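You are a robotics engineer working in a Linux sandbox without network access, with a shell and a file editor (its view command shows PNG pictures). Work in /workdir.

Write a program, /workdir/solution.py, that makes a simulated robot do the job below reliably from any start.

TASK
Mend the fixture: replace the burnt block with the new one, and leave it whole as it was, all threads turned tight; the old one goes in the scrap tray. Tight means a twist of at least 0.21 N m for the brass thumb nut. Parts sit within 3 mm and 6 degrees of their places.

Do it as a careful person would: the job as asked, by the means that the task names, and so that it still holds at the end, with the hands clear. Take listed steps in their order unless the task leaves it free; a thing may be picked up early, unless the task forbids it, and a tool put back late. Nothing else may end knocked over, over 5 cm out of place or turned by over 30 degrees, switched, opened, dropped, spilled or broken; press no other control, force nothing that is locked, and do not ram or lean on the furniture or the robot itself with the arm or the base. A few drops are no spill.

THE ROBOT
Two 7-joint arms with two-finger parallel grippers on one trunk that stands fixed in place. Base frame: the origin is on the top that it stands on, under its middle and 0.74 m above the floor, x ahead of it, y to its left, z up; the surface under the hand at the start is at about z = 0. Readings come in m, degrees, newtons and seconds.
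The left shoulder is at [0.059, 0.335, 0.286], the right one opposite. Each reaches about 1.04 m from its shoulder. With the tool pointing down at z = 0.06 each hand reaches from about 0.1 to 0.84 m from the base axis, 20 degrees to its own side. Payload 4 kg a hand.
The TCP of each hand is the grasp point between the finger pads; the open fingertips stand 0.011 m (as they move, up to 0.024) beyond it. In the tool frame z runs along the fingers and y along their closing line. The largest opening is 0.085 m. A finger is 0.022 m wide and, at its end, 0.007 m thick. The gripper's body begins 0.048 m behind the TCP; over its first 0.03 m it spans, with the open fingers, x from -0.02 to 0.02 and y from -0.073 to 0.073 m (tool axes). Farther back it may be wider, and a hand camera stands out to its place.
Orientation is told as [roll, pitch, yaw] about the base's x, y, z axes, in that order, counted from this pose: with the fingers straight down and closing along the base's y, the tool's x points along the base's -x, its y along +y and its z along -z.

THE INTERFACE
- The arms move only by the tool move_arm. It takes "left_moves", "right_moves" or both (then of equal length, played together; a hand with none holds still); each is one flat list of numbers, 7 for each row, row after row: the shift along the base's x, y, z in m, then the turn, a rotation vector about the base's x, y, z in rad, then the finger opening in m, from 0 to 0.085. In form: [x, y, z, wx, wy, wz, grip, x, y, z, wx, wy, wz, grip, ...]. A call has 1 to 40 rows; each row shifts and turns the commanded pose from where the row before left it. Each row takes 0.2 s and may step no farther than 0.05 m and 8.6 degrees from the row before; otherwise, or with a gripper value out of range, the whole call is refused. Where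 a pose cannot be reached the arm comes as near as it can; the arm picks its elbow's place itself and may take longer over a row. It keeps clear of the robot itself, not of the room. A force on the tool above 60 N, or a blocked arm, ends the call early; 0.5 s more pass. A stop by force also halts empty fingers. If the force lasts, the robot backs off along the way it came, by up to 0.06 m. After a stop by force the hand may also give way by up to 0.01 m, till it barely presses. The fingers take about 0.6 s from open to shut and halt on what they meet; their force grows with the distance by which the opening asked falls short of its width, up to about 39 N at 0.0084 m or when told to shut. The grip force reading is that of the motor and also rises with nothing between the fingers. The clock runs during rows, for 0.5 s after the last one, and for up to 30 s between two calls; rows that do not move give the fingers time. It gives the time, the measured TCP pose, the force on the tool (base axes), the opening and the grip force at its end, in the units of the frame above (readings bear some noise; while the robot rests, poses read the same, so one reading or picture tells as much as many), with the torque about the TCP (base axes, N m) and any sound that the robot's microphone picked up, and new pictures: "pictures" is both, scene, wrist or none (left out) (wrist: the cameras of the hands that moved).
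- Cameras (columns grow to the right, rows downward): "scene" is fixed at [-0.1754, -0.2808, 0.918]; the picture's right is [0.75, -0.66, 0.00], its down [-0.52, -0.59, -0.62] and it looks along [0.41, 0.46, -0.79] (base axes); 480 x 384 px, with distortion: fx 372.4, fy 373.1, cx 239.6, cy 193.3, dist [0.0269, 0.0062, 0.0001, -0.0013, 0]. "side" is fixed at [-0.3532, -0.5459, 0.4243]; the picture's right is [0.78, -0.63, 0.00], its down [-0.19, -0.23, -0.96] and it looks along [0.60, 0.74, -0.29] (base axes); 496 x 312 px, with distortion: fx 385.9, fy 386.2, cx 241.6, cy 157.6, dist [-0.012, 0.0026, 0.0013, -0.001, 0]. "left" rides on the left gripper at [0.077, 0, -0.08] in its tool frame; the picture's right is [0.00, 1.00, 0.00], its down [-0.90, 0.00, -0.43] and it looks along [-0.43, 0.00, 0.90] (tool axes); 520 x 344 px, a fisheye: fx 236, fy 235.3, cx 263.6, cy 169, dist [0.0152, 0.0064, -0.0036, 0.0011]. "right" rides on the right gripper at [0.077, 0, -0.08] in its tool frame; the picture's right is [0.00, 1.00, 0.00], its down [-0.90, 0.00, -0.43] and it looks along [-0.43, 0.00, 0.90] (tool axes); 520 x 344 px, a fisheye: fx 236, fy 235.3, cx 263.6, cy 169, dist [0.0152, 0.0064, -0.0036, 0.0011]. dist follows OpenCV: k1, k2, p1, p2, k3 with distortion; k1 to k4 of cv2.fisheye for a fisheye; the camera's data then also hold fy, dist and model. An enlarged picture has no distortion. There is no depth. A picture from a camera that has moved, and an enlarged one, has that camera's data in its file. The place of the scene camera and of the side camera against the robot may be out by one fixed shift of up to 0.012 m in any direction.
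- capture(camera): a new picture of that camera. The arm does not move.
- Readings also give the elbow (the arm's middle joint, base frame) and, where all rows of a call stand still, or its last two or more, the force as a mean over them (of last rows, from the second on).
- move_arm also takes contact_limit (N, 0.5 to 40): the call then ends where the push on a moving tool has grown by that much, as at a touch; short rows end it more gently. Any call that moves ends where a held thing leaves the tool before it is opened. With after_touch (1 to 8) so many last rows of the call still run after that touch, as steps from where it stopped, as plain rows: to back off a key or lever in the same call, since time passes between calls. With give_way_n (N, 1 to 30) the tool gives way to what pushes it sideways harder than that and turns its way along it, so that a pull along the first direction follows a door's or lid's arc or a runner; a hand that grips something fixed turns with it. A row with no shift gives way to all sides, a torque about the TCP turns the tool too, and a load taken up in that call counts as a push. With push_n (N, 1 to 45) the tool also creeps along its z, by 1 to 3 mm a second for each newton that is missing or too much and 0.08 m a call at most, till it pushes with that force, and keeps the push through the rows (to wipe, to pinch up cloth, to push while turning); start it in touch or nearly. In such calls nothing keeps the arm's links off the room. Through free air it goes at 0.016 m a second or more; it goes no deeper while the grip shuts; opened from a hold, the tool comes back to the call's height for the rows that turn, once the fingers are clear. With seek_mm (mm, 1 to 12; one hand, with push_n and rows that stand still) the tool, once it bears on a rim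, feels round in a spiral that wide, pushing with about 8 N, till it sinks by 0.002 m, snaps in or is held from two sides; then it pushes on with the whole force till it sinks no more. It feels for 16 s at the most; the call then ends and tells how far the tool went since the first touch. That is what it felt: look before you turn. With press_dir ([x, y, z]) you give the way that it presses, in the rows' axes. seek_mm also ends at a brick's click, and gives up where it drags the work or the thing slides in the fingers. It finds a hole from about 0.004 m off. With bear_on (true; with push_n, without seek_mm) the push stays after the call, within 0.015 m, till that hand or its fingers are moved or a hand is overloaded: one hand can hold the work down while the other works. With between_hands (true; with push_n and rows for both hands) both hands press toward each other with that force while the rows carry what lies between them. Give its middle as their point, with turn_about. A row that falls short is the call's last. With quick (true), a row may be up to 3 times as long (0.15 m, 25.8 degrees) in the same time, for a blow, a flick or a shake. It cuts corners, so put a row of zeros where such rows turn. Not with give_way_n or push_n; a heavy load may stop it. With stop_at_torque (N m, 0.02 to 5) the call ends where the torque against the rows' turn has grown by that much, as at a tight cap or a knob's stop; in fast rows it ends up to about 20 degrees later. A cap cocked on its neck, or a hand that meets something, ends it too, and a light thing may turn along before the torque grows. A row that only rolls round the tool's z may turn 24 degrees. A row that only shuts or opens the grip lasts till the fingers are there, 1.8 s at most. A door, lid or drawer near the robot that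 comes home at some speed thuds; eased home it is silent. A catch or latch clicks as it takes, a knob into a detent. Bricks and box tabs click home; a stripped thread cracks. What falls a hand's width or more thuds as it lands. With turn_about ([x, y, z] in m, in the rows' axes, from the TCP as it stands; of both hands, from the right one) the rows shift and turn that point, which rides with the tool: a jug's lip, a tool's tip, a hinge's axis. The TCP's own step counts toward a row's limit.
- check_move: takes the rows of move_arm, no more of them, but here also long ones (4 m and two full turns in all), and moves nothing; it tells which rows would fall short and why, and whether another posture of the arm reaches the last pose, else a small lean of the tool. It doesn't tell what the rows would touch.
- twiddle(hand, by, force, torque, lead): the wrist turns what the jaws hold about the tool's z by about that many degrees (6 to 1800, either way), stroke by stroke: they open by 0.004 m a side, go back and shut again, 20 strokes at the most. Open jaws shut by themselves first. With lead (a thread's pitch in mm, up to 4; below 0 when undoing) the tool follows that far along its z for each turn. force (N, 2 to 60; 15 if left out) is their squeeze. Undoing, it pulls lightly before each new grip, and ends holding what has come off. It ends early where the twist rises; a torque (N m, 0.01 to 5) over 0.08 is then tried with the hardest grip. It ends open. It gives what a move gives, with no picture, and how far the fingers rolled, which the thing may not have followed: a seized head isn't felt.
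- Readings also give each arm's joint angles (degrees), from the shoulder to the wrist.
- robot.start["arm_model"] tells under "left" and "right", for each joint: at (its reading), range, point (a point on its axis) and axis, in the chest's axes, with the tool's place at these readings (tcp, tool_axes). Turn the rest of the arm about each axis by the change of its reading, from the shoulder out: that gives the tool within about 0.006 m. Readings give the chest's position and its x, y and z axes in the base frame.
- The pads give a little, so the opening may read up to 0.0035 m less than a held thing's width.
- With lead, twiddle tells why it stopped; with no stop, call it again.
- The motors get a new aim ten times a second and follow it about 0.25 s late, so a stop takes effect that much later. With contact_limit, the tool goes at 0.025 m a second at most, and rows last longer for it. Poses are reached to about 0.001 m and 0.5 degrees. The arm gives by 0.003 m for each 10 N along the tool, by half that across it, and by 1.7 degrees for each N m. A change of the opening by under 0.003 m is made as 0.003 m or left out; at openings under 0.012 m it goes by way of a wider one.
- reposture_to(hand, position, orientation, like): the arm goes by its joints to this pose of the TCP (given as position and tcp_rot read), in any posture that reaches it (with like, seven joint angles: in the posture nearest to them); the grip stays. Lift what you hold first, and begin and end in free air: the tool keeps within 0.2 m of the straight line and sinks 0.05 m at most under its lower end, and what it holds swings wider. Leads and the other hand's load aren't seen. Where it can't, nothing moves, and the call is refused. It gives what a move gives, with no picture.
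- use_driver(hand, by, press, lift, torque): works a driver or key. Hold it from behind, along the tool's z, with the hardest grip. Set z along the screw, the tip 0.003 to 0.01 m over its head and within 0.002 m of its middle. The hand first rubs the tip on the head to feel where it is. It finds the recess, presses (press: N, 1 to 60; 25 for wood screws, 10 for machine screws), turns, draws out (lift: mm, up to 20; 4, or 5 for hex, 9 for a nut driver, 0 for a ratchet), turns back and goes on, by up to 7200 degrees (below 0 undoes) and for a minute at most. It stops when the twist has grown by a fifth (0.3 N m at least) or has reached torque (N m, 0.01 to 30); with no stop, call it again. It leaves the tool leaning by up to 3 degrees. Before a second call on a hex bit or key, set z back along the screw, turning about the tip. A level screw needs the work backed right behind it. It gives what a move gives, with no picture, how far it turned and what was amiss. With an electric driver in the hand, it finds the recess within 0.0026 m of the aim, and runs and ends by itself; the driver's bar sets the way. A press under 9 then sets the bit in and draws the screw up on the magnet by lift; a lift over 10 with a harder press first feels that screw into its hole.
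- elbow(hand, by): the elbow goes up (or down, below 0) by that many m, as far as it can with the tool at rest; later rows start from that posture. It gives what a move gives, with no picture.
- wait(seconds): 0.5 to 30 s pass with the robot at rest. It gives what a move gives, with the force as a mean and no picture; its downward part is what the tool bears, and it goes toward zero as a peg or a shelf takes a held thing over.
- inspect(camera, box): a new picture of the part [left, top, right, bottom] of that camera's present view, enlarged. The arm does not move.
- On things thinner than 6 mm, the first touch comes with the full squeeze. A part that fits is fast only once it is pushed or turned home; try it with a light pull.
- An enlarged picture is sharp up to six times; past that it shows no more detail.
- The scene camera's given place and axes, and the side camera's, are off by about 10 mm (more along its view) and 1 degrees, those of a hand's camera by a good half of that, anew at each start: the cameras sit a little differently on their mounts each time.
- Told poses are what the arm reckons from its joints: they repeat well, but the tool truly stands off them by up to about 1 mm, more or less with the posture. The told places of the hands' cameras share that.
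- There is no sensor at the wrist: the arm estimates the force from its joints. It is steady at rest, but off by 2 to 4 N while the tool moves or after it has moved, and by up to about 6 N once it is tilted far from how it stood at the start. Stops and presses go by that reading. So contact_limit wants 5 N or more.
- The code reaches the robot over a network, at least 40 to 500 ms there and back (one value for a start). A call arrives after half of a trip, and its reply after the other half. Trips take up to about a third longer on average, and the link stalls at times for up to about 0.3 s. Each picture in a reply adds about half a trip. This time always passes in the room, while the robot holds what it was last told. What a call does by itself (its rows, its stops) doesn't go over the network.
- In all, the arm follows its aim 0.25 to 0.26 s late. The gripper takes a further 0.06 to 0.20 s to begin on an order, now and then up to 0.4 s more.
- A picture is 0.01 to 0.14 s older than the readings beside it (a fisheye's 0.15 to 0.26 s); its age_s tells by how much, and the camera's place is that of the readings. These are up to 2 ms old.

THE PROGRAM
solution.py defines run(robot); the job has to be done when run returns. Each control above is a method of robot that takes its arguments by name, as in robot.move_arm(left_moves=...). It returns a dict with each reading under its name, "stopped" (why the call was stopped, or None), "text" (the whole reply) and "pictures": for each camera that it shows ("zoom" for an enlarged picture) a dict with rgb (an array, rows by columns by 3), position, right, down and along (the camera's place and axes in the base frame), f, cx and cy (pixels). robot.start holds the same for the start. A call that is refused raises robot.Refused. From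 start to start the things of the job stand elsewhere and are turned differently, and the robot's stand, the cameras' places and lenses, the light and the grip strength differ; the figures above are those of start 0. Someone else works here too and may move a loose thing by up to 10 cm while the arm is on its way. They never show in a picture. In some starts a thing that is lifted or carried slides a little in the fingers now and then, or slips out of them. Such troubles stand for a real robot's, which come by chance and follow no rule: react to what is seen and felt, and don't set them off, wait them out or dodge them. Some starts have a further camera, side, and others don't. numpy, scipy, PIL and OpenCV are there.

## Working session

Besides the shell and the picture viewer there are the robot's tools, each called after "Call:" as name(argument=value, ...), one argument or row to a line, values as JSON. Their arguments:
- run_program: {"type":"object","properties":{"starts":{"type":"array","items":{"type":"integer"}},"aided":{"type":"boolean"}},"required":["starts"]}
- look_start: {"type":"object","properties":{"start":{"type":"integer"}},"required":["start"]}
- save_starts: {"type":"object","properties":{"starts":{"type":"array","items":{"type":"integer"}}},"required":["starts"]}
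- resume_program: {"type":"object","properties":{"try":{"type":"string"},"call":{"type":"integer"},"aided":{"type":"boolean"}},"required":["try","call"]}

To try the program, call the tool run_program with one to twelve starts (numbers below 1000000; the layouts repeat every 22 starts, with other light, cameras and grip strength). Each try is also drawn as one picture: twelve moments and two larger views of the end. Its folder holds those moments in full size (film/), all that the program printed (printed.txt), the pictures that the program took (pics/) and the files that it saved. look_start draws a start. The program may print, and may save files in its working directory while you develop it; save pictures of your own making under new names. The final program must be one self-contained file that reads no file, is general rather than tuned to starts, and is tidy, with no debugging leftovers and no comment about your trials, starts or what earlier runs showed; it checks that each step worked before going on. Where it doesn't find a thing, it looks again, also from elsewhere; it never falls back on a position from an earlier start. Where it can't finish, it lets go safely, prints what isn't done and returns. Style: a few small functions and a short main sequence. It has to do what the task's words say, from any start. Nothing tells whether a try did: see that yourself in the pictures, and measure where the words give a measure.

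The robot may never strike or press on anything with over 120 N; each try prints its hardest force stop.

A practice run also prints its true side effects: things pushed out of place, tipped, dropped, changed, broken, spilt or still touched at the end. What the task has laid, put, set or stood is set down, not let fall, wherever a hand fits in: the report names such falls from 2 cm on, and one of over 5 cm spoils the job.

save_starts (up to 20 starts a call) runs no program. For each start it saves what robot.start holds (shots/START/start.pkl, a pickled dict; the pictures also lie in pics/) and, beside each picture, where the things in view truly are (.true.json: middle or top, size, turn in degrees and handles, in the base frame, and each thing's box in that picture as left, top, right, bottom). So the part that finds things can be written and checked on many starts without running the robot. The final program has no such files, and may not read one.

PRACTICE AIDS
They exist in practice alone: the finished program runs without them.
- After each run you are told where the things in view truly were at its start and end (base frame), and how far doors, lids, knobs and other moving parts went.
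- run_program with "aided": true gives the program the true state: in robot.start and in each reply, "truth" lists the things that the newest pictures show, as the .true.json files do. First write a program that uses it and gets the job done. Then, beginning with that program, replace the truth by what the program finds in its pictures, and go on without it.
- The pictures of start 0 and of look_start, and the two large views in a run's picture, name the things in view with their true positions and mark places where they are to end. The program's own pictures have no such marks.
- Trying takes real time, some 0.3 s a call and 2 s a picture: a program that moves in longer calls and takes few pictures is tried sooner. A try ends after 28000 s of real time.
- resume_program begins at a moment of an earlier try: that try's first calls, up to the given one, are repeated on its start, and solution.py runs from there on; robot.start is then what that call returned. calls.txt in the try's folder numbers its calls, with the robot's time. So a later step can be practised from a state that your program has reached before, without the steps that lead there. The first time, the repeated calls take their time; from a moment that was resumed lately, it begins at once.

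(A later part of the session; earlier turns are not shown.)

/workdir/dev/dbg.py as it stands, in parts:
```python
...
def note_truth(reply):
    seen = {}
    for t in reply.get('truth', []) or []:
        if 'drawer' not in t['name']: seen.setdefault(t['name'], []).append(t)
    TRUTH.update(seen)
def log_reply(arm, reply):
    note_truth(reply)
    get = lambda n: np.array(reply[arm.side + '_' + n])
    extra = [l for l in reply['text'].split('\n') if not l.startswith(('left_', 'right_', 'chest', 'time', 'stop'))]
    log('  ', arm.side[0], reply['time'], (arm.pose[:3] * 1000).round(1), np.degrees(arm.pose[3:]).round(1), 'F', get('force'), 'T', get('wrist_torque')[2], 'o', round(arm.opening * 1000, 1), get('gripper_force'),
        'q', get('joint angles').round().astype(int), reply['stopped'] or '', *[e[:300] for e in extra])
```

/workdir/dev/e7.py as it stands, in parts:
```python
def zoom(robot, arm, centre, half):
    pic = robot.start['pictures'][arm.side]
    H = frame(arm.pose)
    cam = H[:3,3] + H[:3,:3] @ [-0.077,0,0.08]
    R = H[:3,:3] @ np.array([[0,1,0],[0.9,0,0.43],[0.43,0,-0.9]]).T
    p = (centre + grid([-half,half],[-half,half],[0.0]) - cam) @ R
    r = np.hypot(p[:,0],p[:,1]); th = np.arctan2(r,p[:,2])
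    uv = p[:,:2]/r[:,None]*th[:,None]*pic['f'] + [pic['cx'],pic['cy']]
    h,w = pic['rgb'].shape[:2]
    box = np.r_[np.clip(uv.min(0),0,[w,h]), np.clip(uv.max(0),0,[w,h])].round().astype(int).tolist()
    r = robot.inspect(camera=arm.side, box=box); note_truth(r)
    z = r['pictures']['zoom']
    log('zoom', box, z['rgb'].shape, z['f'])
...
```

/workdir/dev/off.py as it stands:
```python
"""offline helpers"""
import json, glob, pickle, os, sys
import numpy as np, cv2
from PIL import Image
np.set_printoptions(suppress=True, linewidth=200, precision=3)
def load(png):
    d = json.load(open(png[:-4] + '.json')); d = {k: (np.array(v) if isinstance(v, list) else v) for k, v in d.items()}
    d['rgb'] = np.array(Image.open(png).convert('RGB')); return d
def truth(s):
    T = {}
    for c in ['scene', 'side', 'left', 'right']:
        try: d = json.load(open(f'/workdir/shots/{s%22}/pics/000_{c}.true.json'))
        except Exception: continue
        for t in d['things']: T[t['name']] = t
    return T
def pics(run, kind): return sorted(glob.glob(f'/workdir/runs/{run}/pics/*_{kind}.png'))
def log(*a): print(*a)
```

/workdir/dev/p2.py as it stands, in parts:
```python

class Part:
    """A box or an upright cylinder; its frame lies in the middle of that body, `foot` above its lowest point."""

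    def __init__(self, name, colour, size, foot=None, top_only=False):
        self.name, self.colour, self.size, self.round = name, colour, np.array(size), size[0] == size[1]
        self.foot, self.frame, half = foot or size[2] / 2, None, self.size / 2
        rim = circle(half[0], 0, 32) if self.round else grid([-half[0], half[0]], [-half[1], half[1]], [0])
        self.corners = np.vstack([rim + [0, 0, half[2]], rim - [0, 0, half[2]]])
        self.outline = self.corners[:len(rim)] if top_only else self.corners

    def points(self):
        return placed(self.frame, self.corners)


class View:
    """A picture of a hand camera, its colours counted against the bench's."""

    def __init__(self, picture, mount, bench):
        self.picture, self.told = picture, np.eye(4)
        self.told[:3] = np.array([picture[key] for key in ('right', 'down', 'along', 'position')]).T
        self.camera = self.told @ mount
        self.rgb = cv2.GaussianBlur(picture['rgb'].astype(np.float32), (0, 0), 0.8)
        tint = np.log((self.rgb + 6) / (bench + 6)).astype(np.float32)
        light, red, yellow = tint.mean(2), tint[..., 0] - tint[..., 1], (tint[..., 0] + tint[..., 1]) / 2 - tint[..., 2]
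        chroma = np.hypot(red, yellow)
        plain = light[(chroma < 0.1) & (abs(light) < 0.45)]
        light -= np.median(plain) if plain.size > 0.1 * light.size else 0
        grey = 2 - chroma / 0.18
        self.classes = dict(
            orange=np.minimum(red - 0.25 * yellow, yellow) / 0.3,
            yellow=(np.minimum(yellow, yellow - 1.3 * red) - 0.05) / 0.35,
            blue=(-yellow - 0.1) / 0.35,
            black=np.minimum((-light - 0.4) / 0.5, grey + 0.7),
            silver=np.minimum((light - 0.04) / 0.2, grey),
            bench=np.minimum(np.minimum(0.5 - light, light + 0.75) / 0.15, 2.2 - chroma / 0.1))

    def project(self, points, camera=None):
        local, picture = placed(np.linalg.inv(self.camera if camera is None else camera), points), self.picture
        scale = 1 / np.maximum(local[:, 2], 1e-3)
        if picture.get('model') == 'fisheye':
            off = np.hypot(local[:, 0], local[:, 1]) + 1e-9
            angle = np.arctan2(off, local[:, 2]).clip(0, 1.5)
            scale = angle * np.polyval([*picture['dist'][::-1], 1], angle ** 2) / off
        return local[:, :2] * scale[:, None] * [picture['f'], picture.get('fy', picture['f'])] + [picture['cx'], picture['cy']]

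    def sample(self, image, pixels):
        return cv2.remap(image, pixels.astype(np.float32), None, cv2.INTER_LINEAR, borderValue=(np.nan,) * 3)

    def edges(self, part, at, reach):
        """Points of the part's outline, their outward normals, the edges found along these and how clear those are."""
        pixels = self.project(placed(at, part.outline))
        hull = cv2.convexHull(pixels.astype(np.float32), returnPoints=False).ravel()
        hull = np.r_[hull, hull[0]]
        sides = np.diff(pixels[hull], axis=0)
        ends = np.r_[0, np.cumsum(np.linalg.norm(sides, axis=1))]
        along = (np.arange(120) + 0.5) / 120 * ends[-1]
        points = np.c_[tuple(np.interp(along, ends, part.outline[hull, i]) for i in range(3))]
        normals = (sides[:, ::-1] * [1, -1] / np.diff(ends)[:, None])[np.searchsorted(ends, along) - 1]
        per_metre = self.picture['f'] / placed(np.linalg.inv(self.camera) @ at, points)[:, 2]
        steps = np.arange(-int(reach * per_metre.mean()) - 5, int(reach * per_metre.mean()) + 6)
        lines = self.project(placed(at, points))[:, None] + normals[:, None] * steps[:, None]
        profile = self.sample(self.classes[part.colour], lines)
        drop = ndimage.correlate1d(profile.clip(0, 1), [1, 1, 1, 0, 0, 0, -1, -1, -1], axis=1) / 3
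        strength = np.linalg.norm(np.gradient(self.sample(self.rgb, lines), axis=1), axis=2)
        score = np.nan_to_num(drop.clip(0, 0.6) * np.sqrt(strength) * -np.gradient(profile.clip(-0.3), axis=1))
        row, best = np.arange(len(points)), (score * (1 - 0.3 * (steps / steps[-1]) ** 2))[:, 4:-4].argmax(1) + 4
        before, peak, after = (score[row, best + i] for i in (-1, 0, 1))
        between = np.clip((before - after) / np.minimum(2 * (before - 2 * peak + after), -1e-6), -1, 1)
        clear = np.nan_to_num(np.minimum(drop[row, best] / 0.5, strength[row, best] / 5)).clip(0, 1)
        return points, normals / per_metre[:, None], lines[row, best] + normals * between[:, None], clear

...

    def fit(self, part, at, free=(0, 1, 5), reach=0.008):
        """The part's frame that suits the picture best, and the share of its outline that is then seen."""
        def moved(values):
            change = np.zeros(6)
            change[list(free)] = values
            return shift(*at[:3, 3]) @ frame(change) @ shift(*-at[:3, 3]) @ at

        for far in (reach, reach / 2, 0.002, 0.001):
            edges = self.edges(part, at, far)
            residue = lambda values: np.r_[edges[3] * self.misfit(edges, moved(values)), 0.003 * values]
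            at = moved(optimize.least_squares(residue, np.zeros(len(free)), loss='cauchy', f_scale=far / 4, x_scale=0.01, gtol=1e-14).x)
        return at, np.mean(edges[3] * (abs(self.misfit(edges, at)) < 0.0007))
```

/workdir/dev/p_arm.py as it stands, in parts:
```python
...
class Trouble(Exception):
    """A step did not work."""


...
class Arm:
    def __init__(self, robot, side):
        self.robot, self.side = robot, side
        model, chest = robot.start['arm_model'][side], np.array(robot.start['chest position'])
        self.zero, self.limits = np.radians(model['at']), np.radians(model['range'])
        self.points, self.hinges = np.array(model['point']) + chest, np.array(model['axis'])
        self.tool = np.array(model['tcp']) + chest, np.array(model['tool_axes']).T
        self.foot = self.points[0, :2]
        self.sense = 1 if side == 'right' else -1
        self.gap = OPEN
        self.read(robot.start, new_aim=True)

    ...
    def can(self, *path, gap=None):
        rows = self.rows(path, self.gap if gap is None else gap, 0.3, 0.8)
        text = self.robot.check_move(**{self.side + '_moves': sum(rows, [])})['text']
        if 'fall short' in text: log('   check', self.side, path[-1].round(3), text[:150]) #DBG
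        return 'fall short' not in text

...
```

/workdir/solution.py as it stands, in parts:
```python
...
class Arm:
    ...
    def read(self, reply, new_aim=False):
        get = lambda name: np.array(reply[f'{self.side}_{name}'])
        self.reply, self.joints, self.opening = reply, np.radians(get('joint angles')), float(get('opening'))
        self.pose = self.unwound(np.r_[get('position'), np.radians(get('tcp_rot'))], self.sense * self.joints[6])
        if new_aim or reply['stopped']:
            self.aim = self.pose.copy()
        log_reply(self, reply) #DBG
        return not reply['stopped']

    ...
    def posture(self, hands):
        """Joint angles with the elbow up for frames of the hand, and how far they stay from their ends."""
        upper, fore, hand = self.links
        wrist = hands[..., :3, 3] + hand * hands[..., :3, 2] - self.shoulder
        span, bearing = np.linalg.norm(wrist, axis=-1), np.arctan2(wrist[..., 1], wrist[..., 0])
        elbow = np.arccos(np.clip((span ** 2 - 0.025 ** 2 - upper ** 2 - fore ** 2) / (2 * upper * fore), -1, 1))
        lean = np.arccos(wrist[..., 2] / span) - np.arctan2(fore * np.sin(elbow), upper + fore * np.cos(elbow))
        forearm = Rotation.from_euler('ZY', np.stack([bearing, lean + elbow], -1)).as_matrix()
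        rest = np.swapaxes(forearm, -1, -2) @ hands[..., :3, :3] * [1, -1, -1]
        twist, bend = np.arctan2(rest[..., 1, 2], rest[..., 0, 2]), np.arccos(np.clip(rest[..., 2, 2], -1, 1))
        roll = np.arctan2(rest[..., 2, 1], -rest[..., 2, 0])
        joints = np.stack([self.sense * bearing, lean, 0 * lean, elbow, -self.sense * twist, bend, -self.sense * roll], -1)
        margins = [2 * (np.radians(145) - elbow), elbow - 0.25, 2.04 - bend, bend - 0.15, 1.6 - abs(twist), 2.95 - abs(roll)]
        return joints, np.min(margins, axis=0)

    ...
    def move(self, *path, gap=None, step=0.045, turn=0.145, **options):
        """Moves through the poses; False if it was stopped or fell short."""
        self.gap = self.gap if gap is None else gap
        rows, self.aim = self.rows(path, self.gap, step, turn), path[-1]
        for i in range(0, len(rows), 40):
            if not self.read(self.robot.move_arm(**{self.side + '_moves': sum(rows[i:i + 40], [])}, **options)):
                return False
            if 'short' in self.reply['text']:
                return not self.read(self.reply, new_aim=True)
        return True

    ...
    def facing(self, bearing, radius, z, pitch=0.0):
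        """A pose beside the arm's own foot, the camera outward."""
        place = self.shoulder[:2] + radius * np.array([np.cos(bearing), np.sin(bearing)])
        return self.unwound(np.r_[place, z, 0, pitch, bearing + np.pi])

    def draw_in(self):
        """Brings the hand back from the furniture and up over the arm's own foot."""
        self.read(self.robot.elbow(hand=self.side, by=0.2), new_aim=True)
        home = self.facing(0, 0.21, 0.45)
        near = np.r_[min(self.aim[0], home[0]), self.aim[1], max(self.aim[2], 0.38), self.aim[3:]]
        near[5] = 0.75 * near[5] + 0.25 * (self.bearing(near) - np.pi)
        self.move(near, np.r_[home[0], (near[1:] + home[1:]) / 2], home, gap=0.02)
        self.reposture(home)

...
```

View /workdir/dev/v.png

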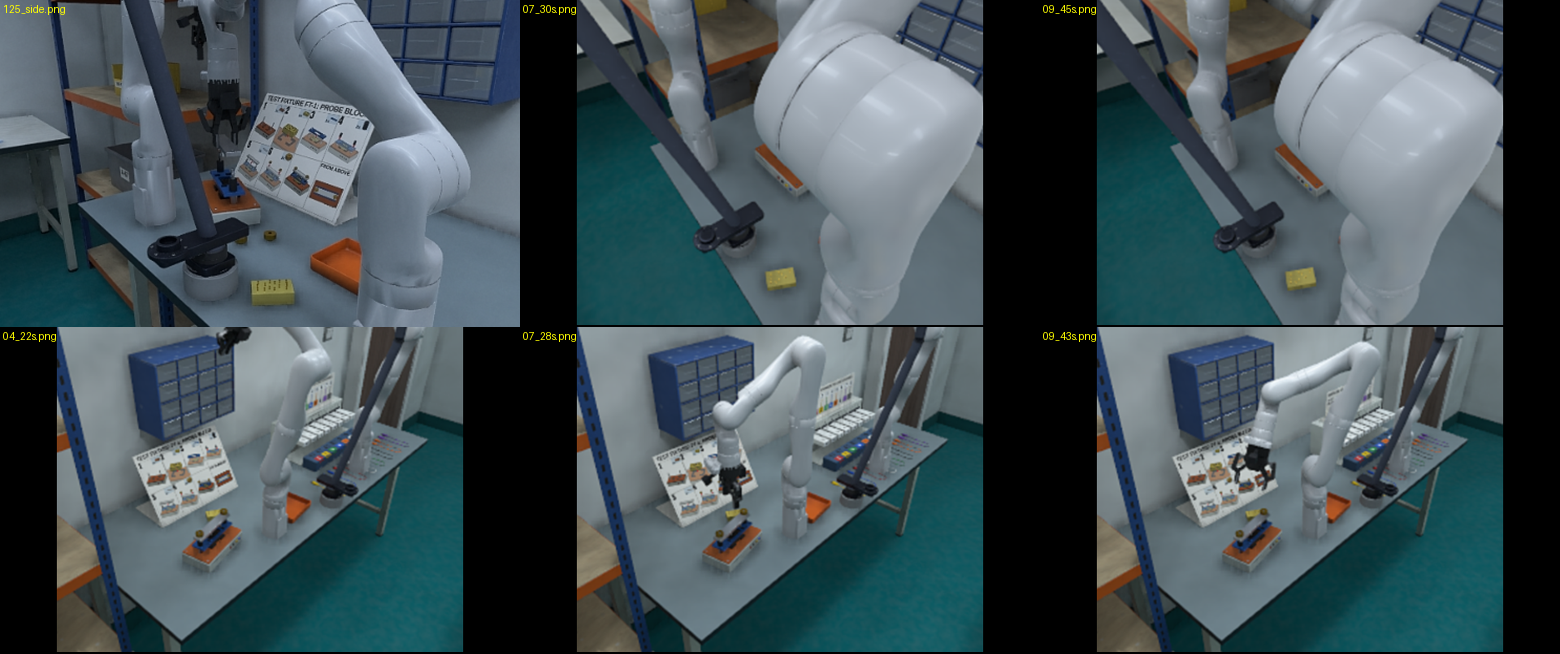

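```bash
cd /workdir; mkdir -p dev/old2; cp dev/p[0-3].py dev/old2/; cat > dev/p0.py <<'E'
"""Mends the fixture: takes it apart, swaps the burnt block for the new one and builds it up again."""
import cv2
import numpy as np
from numpy.linalg import inv, norm
from scipy import ndimage, optimize
from scipy.spatial.transform import Rotation

# A pose is [x, y, z, roll, pitch, yaw] in m and rad, a frame is its 4 x 4 matrix. In the hand's frame the
# fingers point along -z and close along y, and the camera stands out toward -x.
OPEN, HOVER, LEAD, TIGHT = 0.085, 0.09, 0.00125, 0.3
FEET = np.array([[0.06, 0.33], [0.06, -0.33]])


class Trouble(Exception):
    """A step did not work."""


def wrap(angle):
    return (angle + np.pi) % (2 * np.pi) - np.pi


def frame(pose):
    pose = np.asarray(pose, float)
    matrix = np.tile(np.eye(4), pose.shape[:-1] + (1, 1))
    matrix[..., :3, :3], matrix[..., :3, 3] = Rotation.from_euler('xyz', pose[..., 3:]).as_matrix(), pose[..., :3]
    return matrix


def shift(x=0.0, y=0.0, z=0.0, roll=0.0, pitch=0.0, yaw=0.0):
    return frame(np.stack(np.broadcast_arrays(x, y, z, roll, pitch, yaw), -1))


def pose_of(matrix):
    return np.r_[matrix[:3, 3], Rotation.from_matrix(matrix[:3, :3]).as_euler('xyz')]


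def placed(matrix, points):
    return points @ np.swapaxes(matrix[..., :3, :3], -1, -2) + matrix[..., None, :3, 3]


def apart(one, other):
    return norm(one[..., :3, 3] - other[..., :3, 3], axis=-1)


def raised(pose, by):
    return pose + [0, 0, by, 0, 0, 0]


def grid(*values):
    return np.stack(np.meshgrid(*values, indexing='ij'), -1).reshape(-1, len(values))


def circle(radius, z, count):
    angles = np.arange(count) * 2 * np.pi / count
    return np.c_[radius * np.cos(angles), radius * np.sin(angles), np.full(count, z)]


def finger_reach(gap):
    """How far the fingertips stand beyond the TCP at this opening."""
    return np.sqrt(0.0572 ** 2 - (gap / 2 - 0.0052) ** 2) - 0.0324


def hand_points(gap, width):
    """Points on the fingers as they close from that gap to that width, the body, the camera and the wrist."""
    fingers = [grid([-0.011, 0, 0.011], [-gap / 2 - out, gap / 2 + out], [z])
               for out, z in ((0, -finger_reach(width)), (0.007, -finger_reach(width)), (0.016, 0), (0.028, 0.02))]
    body = grid(np.linspace(-0.024, 0.024, 5), np.linspace(-0.075, 0.075, 13), [0.044])
    camera = grid(np.linspace(-0.1, -0.05, 5), np.linspace(-0.024, 0.024, 5), [0.066])
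    return np.vstack([*fingers, body, camera, *(circle(0.05, z, 16) for z in (0.075, 0.13, 0.2, 0.28, 0.36))])
E
cat > dev/p1.py <<'E'


class Arm:
    """One arm: its readings, a rough model of its reach, its moves and its camera."""

    def __init__(self, robot, side):
        self.robot, self.side, self.sense = robot, side, 1 if side == 'right' else -1
        model = robot.start['arm_model'][side]
        points = np.array(model['point'] + [model['tcp']]) + robot.start['chest position']
        self.shoulder = np.r_[points[0, :2], points[1, 2]]
        self.links = norm(points[[3, 5, 7]] - points[[1, 3, 5]], axis=1)
        self.read(robot.start)
        self.gap, self.mount, self.bench_colour = OPEN, np.eye(4), np.ones(3)
        self.wide = View(robot.start['pictures'][side], self)
        self.lens = inv(self.frame) @ self.wide.told

    def read(self, reply):
        """Takes in a reply; False if the call was stopped."""
        get = lambda name: np.array(reply[f'{self.side}_{name}'])
        self.reply, self.joints, self.opening = reply, np.radians(get('joint angles')), float(get('opening'))
        self.frame = frame(np.r_[get('position'), np.radians(get('tcp_rot'))])
        self.pose = self.pose_for(self.frame, self.sense * self.joints[6])
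        log_reply(self, reply) #DBG
        return not reply['stopped']

    def bearing(self, hand):
        wrist = hand[..., :3, 3] + self.links[2] * hand[..., :3, 2] - self.shoulder
        return np.arctan2(wrist[..., 1], wrist[..., 0])

    def pose_for(self, hand, wrist=None):
        """The pose of this frame, its yaw counted as the last joint has to turn for it."""
        pose = pose_of(hand)
        middle = self.bearing(hand) - np.pi + (self.sense * self.posture(hand)[0][6] if wrist is None else wrist)
        return np.r_[pose[:5], middle + wrap(pose[5] - middle)]

    def posture(self, hands):
        """Joint angles with the elbow up for frames of the hand, and how far they stay from their ends."""
        upper, fore, hand = self.links
        wrist = hands[..., :3, 3] + hand * hands[..., :3, 2] - self.shoulder
        span, bearing = norm(wrist, axis=-1), self.bearing(hands)
        elbow = np.arccos(np.clip((span ** 2 - 0.025 ** 2 - upper ** 2 - fore ** 2) / (2 * upper * fore), -1, 1))
        lean = np.arccos(wrist[..., 2] / span) - np.arctan2(fore * np.sin(elbow), upper + fore * np.cos(elbow))
        rest = np.swapaxes(shift(pitch=lean + elbow, yaw=bearing)[..., :3, :3], -1, -2) @ hands[..., :3, :3] * [1, -1, -1]
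        twist, bend = np.arctan2(rest[..., 1, 2], rest[..., 0, 2]), np.arccos(np.clip(rest[..., 2, 2], -1, 1))
        roll = np.arctan2(rest[..., 2, 1], -rest[..., 2, 0])
        joints = np.stack([self.sense * bearing, lean, 0 * lean, elbow, -self.sense * twist, bend, -self.sense * roll], -1)
        margins = [2 * (2.53 - elbow), elbow - 0.25, 2.04 - bend, bend - 0.08, 1.6 - abs(twist), 2.9 - abs(roll)]
        return joints, np.min(margins, axis=0)

    def rows(self, path, step, turn):
        poses = [self.pose]
        for goal in path:
            count = max(norm((goal - poses[-1])[:3]) / step, np.abs(goal - poses[-1])[3:].sum() / turn)
            poses += list(np.linspace(poses[-1], goal, int(count) + 2)[1:])
        poses = np.array(poses)
        turns = Rotation.from_euler('xyz', poses[:, 3:])
        return np.c_[np.diff(poses[:, :3].round(4), axis=0), (turns[1:] * turns[:-1].inv()).as_rotvec(),
                     np.full(len(poses) - 1, self.gap)].ravel().tolist()

    def move(self, *path, gap=None, step=0.04, turn=0.145, **options):
        """Moves through the poses; False if it was stopped or fell short."""
        self.gap = self.gap if gap is None else gap
        rows = self.rows(path, step, turn)
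        for i in range(0, len(rows), 280):
            if not self.read(self.robot.move_arm(**{self.side + '_moves': rows[i:i + 280]}, **options)):
                return False
        return norm((self.pose - path[-1])[:3]) < 0.01

    def settle(self, pose):
        """Moves there and corrects what the arm stands off."""
        for _ in range(4):
            if not self.move(pose, pose):
                return False
            if np.abs((self.pose - pose) * [1, 1, 0.5, 0.05, 0.05, 0.07]).max() < 0.0003:
                break
        return True

    def grip(self, gap):
        self.gap = gap
        self.read(self.robot.move_arm(**{self.side + '_moves': [0.0] * 6 + [gap]}))

    def can(self, *path):
        text = self.robot.check_move(**{self.side + '_moves': self.rows(path, 0.3, 0.8)[:280]})['text']
        if 'fall short' in text: log('   check', self.side, path[-1].round(3), text[:200]) #DBG
        return 'fall short' not in text

    def reposture(self, pose):
        self.read(self.robot.reposture_to(hand=self.side, position=pose[:3].tolist(), orientation=np.degrees(wrap(pose[3:])).tolist(),
                                          like=np.degrees(self.posture(frame(pose))[0]).tolist()))

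    def facing(self, bearing, radius, z, pitch=0.0):
        """A pose beside the arm's own foot, the camera outward."""
        return self.pose_for(shift(*self.shoulder[:2], z, yaw=bearing) @ shift(radius, pitch=pitch, yaw=np.pi))

    def draw_in(self):
        """Brings the hand back from the furniture and up over the arm's own foot."""
        home = self.facing(0, 0.21, 0.45)
        near = np.r_[min(self.pose[0], home[0]), self.pose[1], max(self.pose[2], 0.38), self.pose[3:]]
        near[5] = 0.75 * near[5] + 0.25 * (self.bearing(frame(near)) - np.pi)
        self.move(near, np.r_[home[0], (near[1:] + home[1:]) / 2], home, gap=0.02)
        self.reposture(home)

    def park(self):
        self.reposture(self.facing(0, 0.25, 0.67, 0.55))

    def look(self, points=None):
        """A new picture, enlarged around these points if there are any."""
        if points is None:
            reply = self.robot.capture(camera=self.side)
            note_truth(reply) #DBG
            return View(reply['pictures'][self.side], self)
        pixels, size = self.wide.project(points, self.frame @ self.lens @ self.mount), self.wide.rgb.shape[1::-1]
        half = np.minimum(np.ptp(pixels, axis=0).max() / 2 + 22, min(size) / 2)
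        middle = ((pixels.min(0) + pixels.max(0)) / 2).clip(half, size - half)
        reply = self.robot.inspect(camera=self.side, box=np.r_[middle - half, middle + half].astype(int).tolist())
        note_truth(reply) #DBG
        return View(reply['pictures']['zoom'], self)
E
python3 - <<'E'
import re
s=open('/workdir/dev/p2.py').read()
view=s[s.index('class View:'):]
view=view.replace("def __init__(self, picture, mount, bench):","def __init__(self, picture, arm):").replace("self.told @ mount","self.told @ arm.mount").replace("(bench + 6)","(arm.bench_colour + 6)")
view=view.replace("np.linalg.inv(","inv(").replace("np.linalg.norm(","norm(").replace("part.outline","part.corners")
view=view.replace("def fit(self, part, at, free=(0, 1, 5), reach=0.008):","def fit(self, part, at, free=(0, 1, 5), reach=0.008):").replace("return shift(*at[:3, 3]) @ frame(change) @ shift(*-at[:3, 3]) @ at","return at @ frame(change)")
part='''

class Part:
    """A box or an upright cylinder as the camera sees it; its frame lies `foot` above its lowest point."""

    def __init__(self, name, colour, size, foot=None, seat=None, depth=0.0, entry=0.0):
        self.name, self.colour, self.size, self.round = name, colour, np.array(size), size[0] == size[1]
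        self.foot, self.seat, self.depth, self.entry = foot or size[2] / 2, seat, depth, entry
        self.width, self.gap, self.on, self.local, half = size[1], min(size[1] + 0.024, OPEN), None, None, self.size / 2
        rim = circle(half[0], 0, 32) if self.round else grid([-half[0], half[0]], [-half[1], half[1]], [0])
        self.corners = np.vstack([rim + [0, 0, half[2]], rim - [0, 0, half[2]]])
        self.sole = grid(*(np.linspace(-h, h, int(h / 0.006) + 2) for h in half[:2]), [-self.foot])

    @property
    def frame(self):
        return self.local if self.on is None else self.on.frame @ self.local

    def note(self, at, on=None):
        """Notes where the part is, and whether it rides on the fixture's base or in a hand."""
        self.on, self.local = on, at if on is None else inv(on.frame) @ at

    def points(self):
        return placed(self.frame, self.corners)

    def turns(self):
        """The turns that leave the part looking the same."""
        return shift(yaw=np.arange(0, 6.28, np.pi / 8 if self.round else np.pi))

    def holds(self):
        """Frames of the hand, in the part's own, in which the pads take it across its width."""
        pitch = np.radians([0, 15, -15, 30, -30, 45, -45])
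        tips = shift(z=0.011 * abs(np.sin(pitch)) - self.depth, pitch=pitch)
        return (self.turns()[:, None] @ tips @ shift(z=finger_reach(self.width))).reshape(-1, 4, 4)


'''
open('/workdir/dev/p2.py','w').write(part+view)
E
cat > dev/p3.py <<'E'


class Bench:
    """A map of the bench top: where it is bare, and how high things stand on it."""
    CELL, CORNER, SHAPE = 0.0025, np.array([-0.25, -0.9]), (300, 760)

    def __init__(self):
        self.places = (self.CORNER + grid(*map(np.arange, self.SHAPE)) * self.CELL).reshape(*self.SHAPE, 2)
        self.bare, self.parts, (x, y) = np.zeros(self.SHAPE, bool), [], self.places.transpose(2, 0, 1)
        # Nothing passes over the arms' feet, the mast or the furniture ahead.
        tall = (self.distance(FEET[0]) < 0.06) | (self.distance(FEET[1]) < 0.06) | ((x < 0.025) & (abs(y) < 0.025)) | (x > 0.425)
        self.fixed = self.heights = np.where(tall, 1.0, np.where(self.distance([0, 0]) < 0.07, 0.11, 0.0))
        self.open = self.fixed == 0

    def distance(self, place):
        return norm(self.places - place, axis=-1)

    def cells(self, points):
        index = ((points[..., :2] - self.CORNER) / self.CELL).round().astype(int).clip(0, np.array(self.SHAPE) - 1)
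        return index[..., 0], index[..., 1]

    def from_above(self, view, image, z):
        pixels = view.project(np.c_[self.places.reshape(-1, 2), np.full(self.bare.size, z)])
        return np.nan_to_num(view.sample(image, pixels.reshape(*self.SHAPE, 2)))

    def widened(self, image, margin):
        return cv2.dilate(np.float32(image), cv2.getStructuringElement(cv2.MORPH_ELLIPSE, (2 * round(margin / self.CELL) + 1,) * 2))

    def cover(self, points, margin=0.0):
        """The cells under these points' convex hull."""
        cover = np.zeros(self.SHAPE, np.uint8)
        cv2.fillConvexPoly(cover, cv2.convexHull(np.int32(np.c_[self.cells(points)[::-1]])), 1)
        return self.widened(cover, margin) > 0

    def note_bare(self, view):
        """Adds the wide, smooth stretches of the bench's colour in this picture."""
        light = np.log(cv2.GaussianBlur(view.rgb.mean(2), (0, 0), 0.8) + 6)
        smooth = self.from_above(view, np.float32((view.classes['bench'] > 0.5) & (np.hypot(*np.gradient(light)) < 0.035)), 0) > 0.5
        rays = self.places - view.camera[:2, 3]
        for foot in FEET - view.camera[:2, 3]:
            smooth &= norm(rays * (rays @ foot / (rays ** 2).sum(-1)).clip(0, 1)[..., None] - foot, axis=-1) > 0.055
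        labels, count = ndimage.label(ndimage.binary_opening(smooth, iterations=2))
        each = np.arange(count + 1)
        bright = ndimage.mean(self.from_above(view, view.classes['silver'].clip(0, 1), 0), labels, each)
        self.bare |= ((np.bincount(labels.ravel()) * self.CELL ** 2 > 0.015) & (bright < 0.6) & (each > 0))[labels]

    def note_strangers(self):
        """Takes all else that isn't bare for a thing that stands the higher the wider it is."""
        known = np.any([self.cover(part.points(), 0.035) for part in self.parts] + [self.widened(self.fixed > 0, 0.025) > 0], 0)
        depth = ndimage.distance_transform_edt(~self.bare) * self.CELL
        self.fixed = np.maximum(self.fixed, np.where(self.bare | known, 0, 0.02 + 3 * depth))

    def update(self):
        self.heights = self.fixed.copy()
        for part in self.parts:
            if not isinstance(part.on, Arm):
                cover = self.cover(part.points())
                cover = cover & ~ndimage.binary_erosion(cover, iterations=2) if 'tray' in part.name else cover
                self.heights = np.maximum(self.heights, cover * part.points()[:, 2].max())
        self.heights = self.widened(self.heights, 0.005)

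    def room(self, points):
        """How far these points, as a group, stand above what lies under them."""
        return (points[..., 2] - self.heights[self.cells(points)]).min(-1)

    def spots(self, part, near):
        """Frames for the part on bare bench, well away from all else, the nearest first."""
        taken = np.any([self.cover(other.points(), 0.02) for other in self.parts if other is not part], 0)
        room = ndimage.distance_transform_edt(self.bare & ~taken & (self.fixed == 0)) * self.CELL
        places = self.places[::6, ::6][room[::6, ::6] > part.width / 2 + 0.012]
        yaws = np.arange(0, 0.1 if part.round else np.pi, np.pi / 12)
        spots = shift(*places.T[..., None], part.foot, yaw=yaws).reshape(-1, 4, 4)
        spots = spots[room[self.cells(placed(spots, part.sole))].min(-1) > 0.012]
        return spots[np.argsort(apart(spots, near))]

    def search(self, views, part, allowed):
        """The frame over the allowed cells in which the part's colour stands out best from bare bench."""
        best = (-np.inf, None)
        for other in self.parts:
            if other is not part and other.colour == part.colour:
                allowed = allowed & ~self.cover(other.points(), 0.012)
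        for view in views:
            colour = self.from_above(view, view.classes[part.colour].clip(0, 1), part.foot) * allowed
            bare = self.from_above(view, view.classes['bench'].clip(0, 1), 0)
            for turned in shift(z=part.foot, yaw=np.arange(0, 0.1 if part.round else np.pi, 0.1)):
                shape = self.cover(placed(turned, part.corners) + [*self.places[60, 60], 0])[:121, :121]
                band = self.widened(shape, 0.03) - self.widened(shape, 0.012)
                mean = lambda image, kernel: cv2.filter2D(np.float32(image), -1, np.float32(kernel / kernel.sum()))
                score = (mean(colour, shape) - mean(colour, band)) * np.sqrt(mean(bare, band).clip(0.1))
                if score.max() > best[0]:
                    best = score.max(), shift(*self.places.reshape(-1, 2)[score.argmax()]) @ turned
        return best
E
cat > /tmp/t.py <<'E'
import sys,time,types; sys.path.insert(0,'/workdir/dev')
from off import *
for f in ('p0','p1','p2','p3'): exec(open(f'/workdir/dev/{f}.py').read())
ims=[]
def fake(c): return types.SimpleNamespace(mount=np.eye(4),bench_colour=c)
for s in (0,2,3,5,6,9,10,11,15,16,18,21):
    T=truth(s); run=f'012_start{s}'; V=[]; b=Bench(); t0=time.time()
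    for side in ('left','right'):
        p=load(pics(run,side)[1]); v=View(p,fake(np.ones(3)))
        uv=v.project(grid(np.linspace(0,.3,30),np.linspace(-.25,.25,50)+(0.2 if side=='left' else -0.1),[0]))
        V.append(View(p,fake(np.nanmedian(v.sample(v.rgb,uv[None])[0],axis=0)))); b.note_bare(V[-1])
    out=[]
    im=np.dstack([b.from_above(V[0],V[0].rgb[...,i].copy(),0) for i in range(3)]); im[b.bare,1]+=60
    for part,name in ((Part('tray','orange',(0.16,0.12,0.03)),'scrap tray'),(Part('base','orange',(0.216,0.116,0),foot=0.052),'fixture base'),(Part('b','yellow',(0.072,0.04,0.024)),'new block')):
        sc,at=b.search(V,part,b.fixed<1); part.note(at); b.parts.append(part); t=T[name]
        out.append(f"{name} {sc:.2f} {((part.frame[:2,3]-t.get('centre',t.get('top'))[:2])*1000).round()} {(np.degrees(pose_of(part.frame)[5])-t['yaw']+90)%180-90:.0f}")
    b.note_strangers(); b.update()
    im[...,0]+=np.clip(b.heights,0,0.25)*600
    print(s,*out,round(time.time()-t0,1)); ims.append(im.clip(0,255).astype(np.uint8)[::-1,::-1][:260,20:620])
Image.fromarray(np.vstack([np.hstack(ims[i:i+3]) for i in range(0,12,3)])).save('dev/v.png')
E
python3 /tmp/t.py
```

```text
0 scrap tray 0.99 [-5.  8.] 2 fixture base 0.51 [-3.  3.] -3 new block 0.93 [-7.  4.] 6 6.8
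2 scrap tray 0.98 [-10.   4.] 1 fixture base 0.51 [2. 0.] 2 new block 0.95 [-1. 10.] -3 6.9
3 scrap tray 0.99 [-10.  -8.] 2 fixture base 0.38 [ -4. -49.] -65 new block 0.96 [-11.  -4.] -1 6.7
5 scrap tray 0.95 [-3.  7.] 2 fixture base 0.51 [2. 1.] -1 new block 0.88 [ -4. -15.] -10 6.7
6 scrap tray 0.79 [-8. -8.] -0 fixture base 0.39 [-5. 21.] -1 new block 0.63 [ -2. -11.] -63 6.5
9 scrap tray 0.96 [0. 2.] 2 fixture base 0.42 [-3. -5.] 4 new block 0.91 [-10.  -6.] -12 6.0
10 scrap tray 0.84 [-12.  -8.] 2 fixture base 0.53 [11. -7.] 2 new block 0.94 [12. -3.] -2 5.8
11 scrap tray 0.86 [ -7. -18.] 2 fixture base 0.50 [ 6. -5.] 4 new block 0.95 [-1. -8.] 3 5.7
15 scrap tray 1.00 [3. 6.] -0 fixture base 0.40 [ 8. -4.] 1 new block 0.94 [4. 1.] 0 5.7
16 scrap tray 0.99 [-5. 17.] -0 fixture base 0.44 [-1. 12.] -4 new block 0.92 [-7. -4.] -4 5.7
18 scrap tray 0.99 [-3. -5.] 2 fixture base 0.47 [-21. -34.] -28 new block 0.98 [-2. -2.] -1 5.7
21 scrap tray 1.00 [-7.  5.] 2 fixture base 0.55 [-8. -3.] -1 new block 0.96 [-9.  4.] 1 5.8
```

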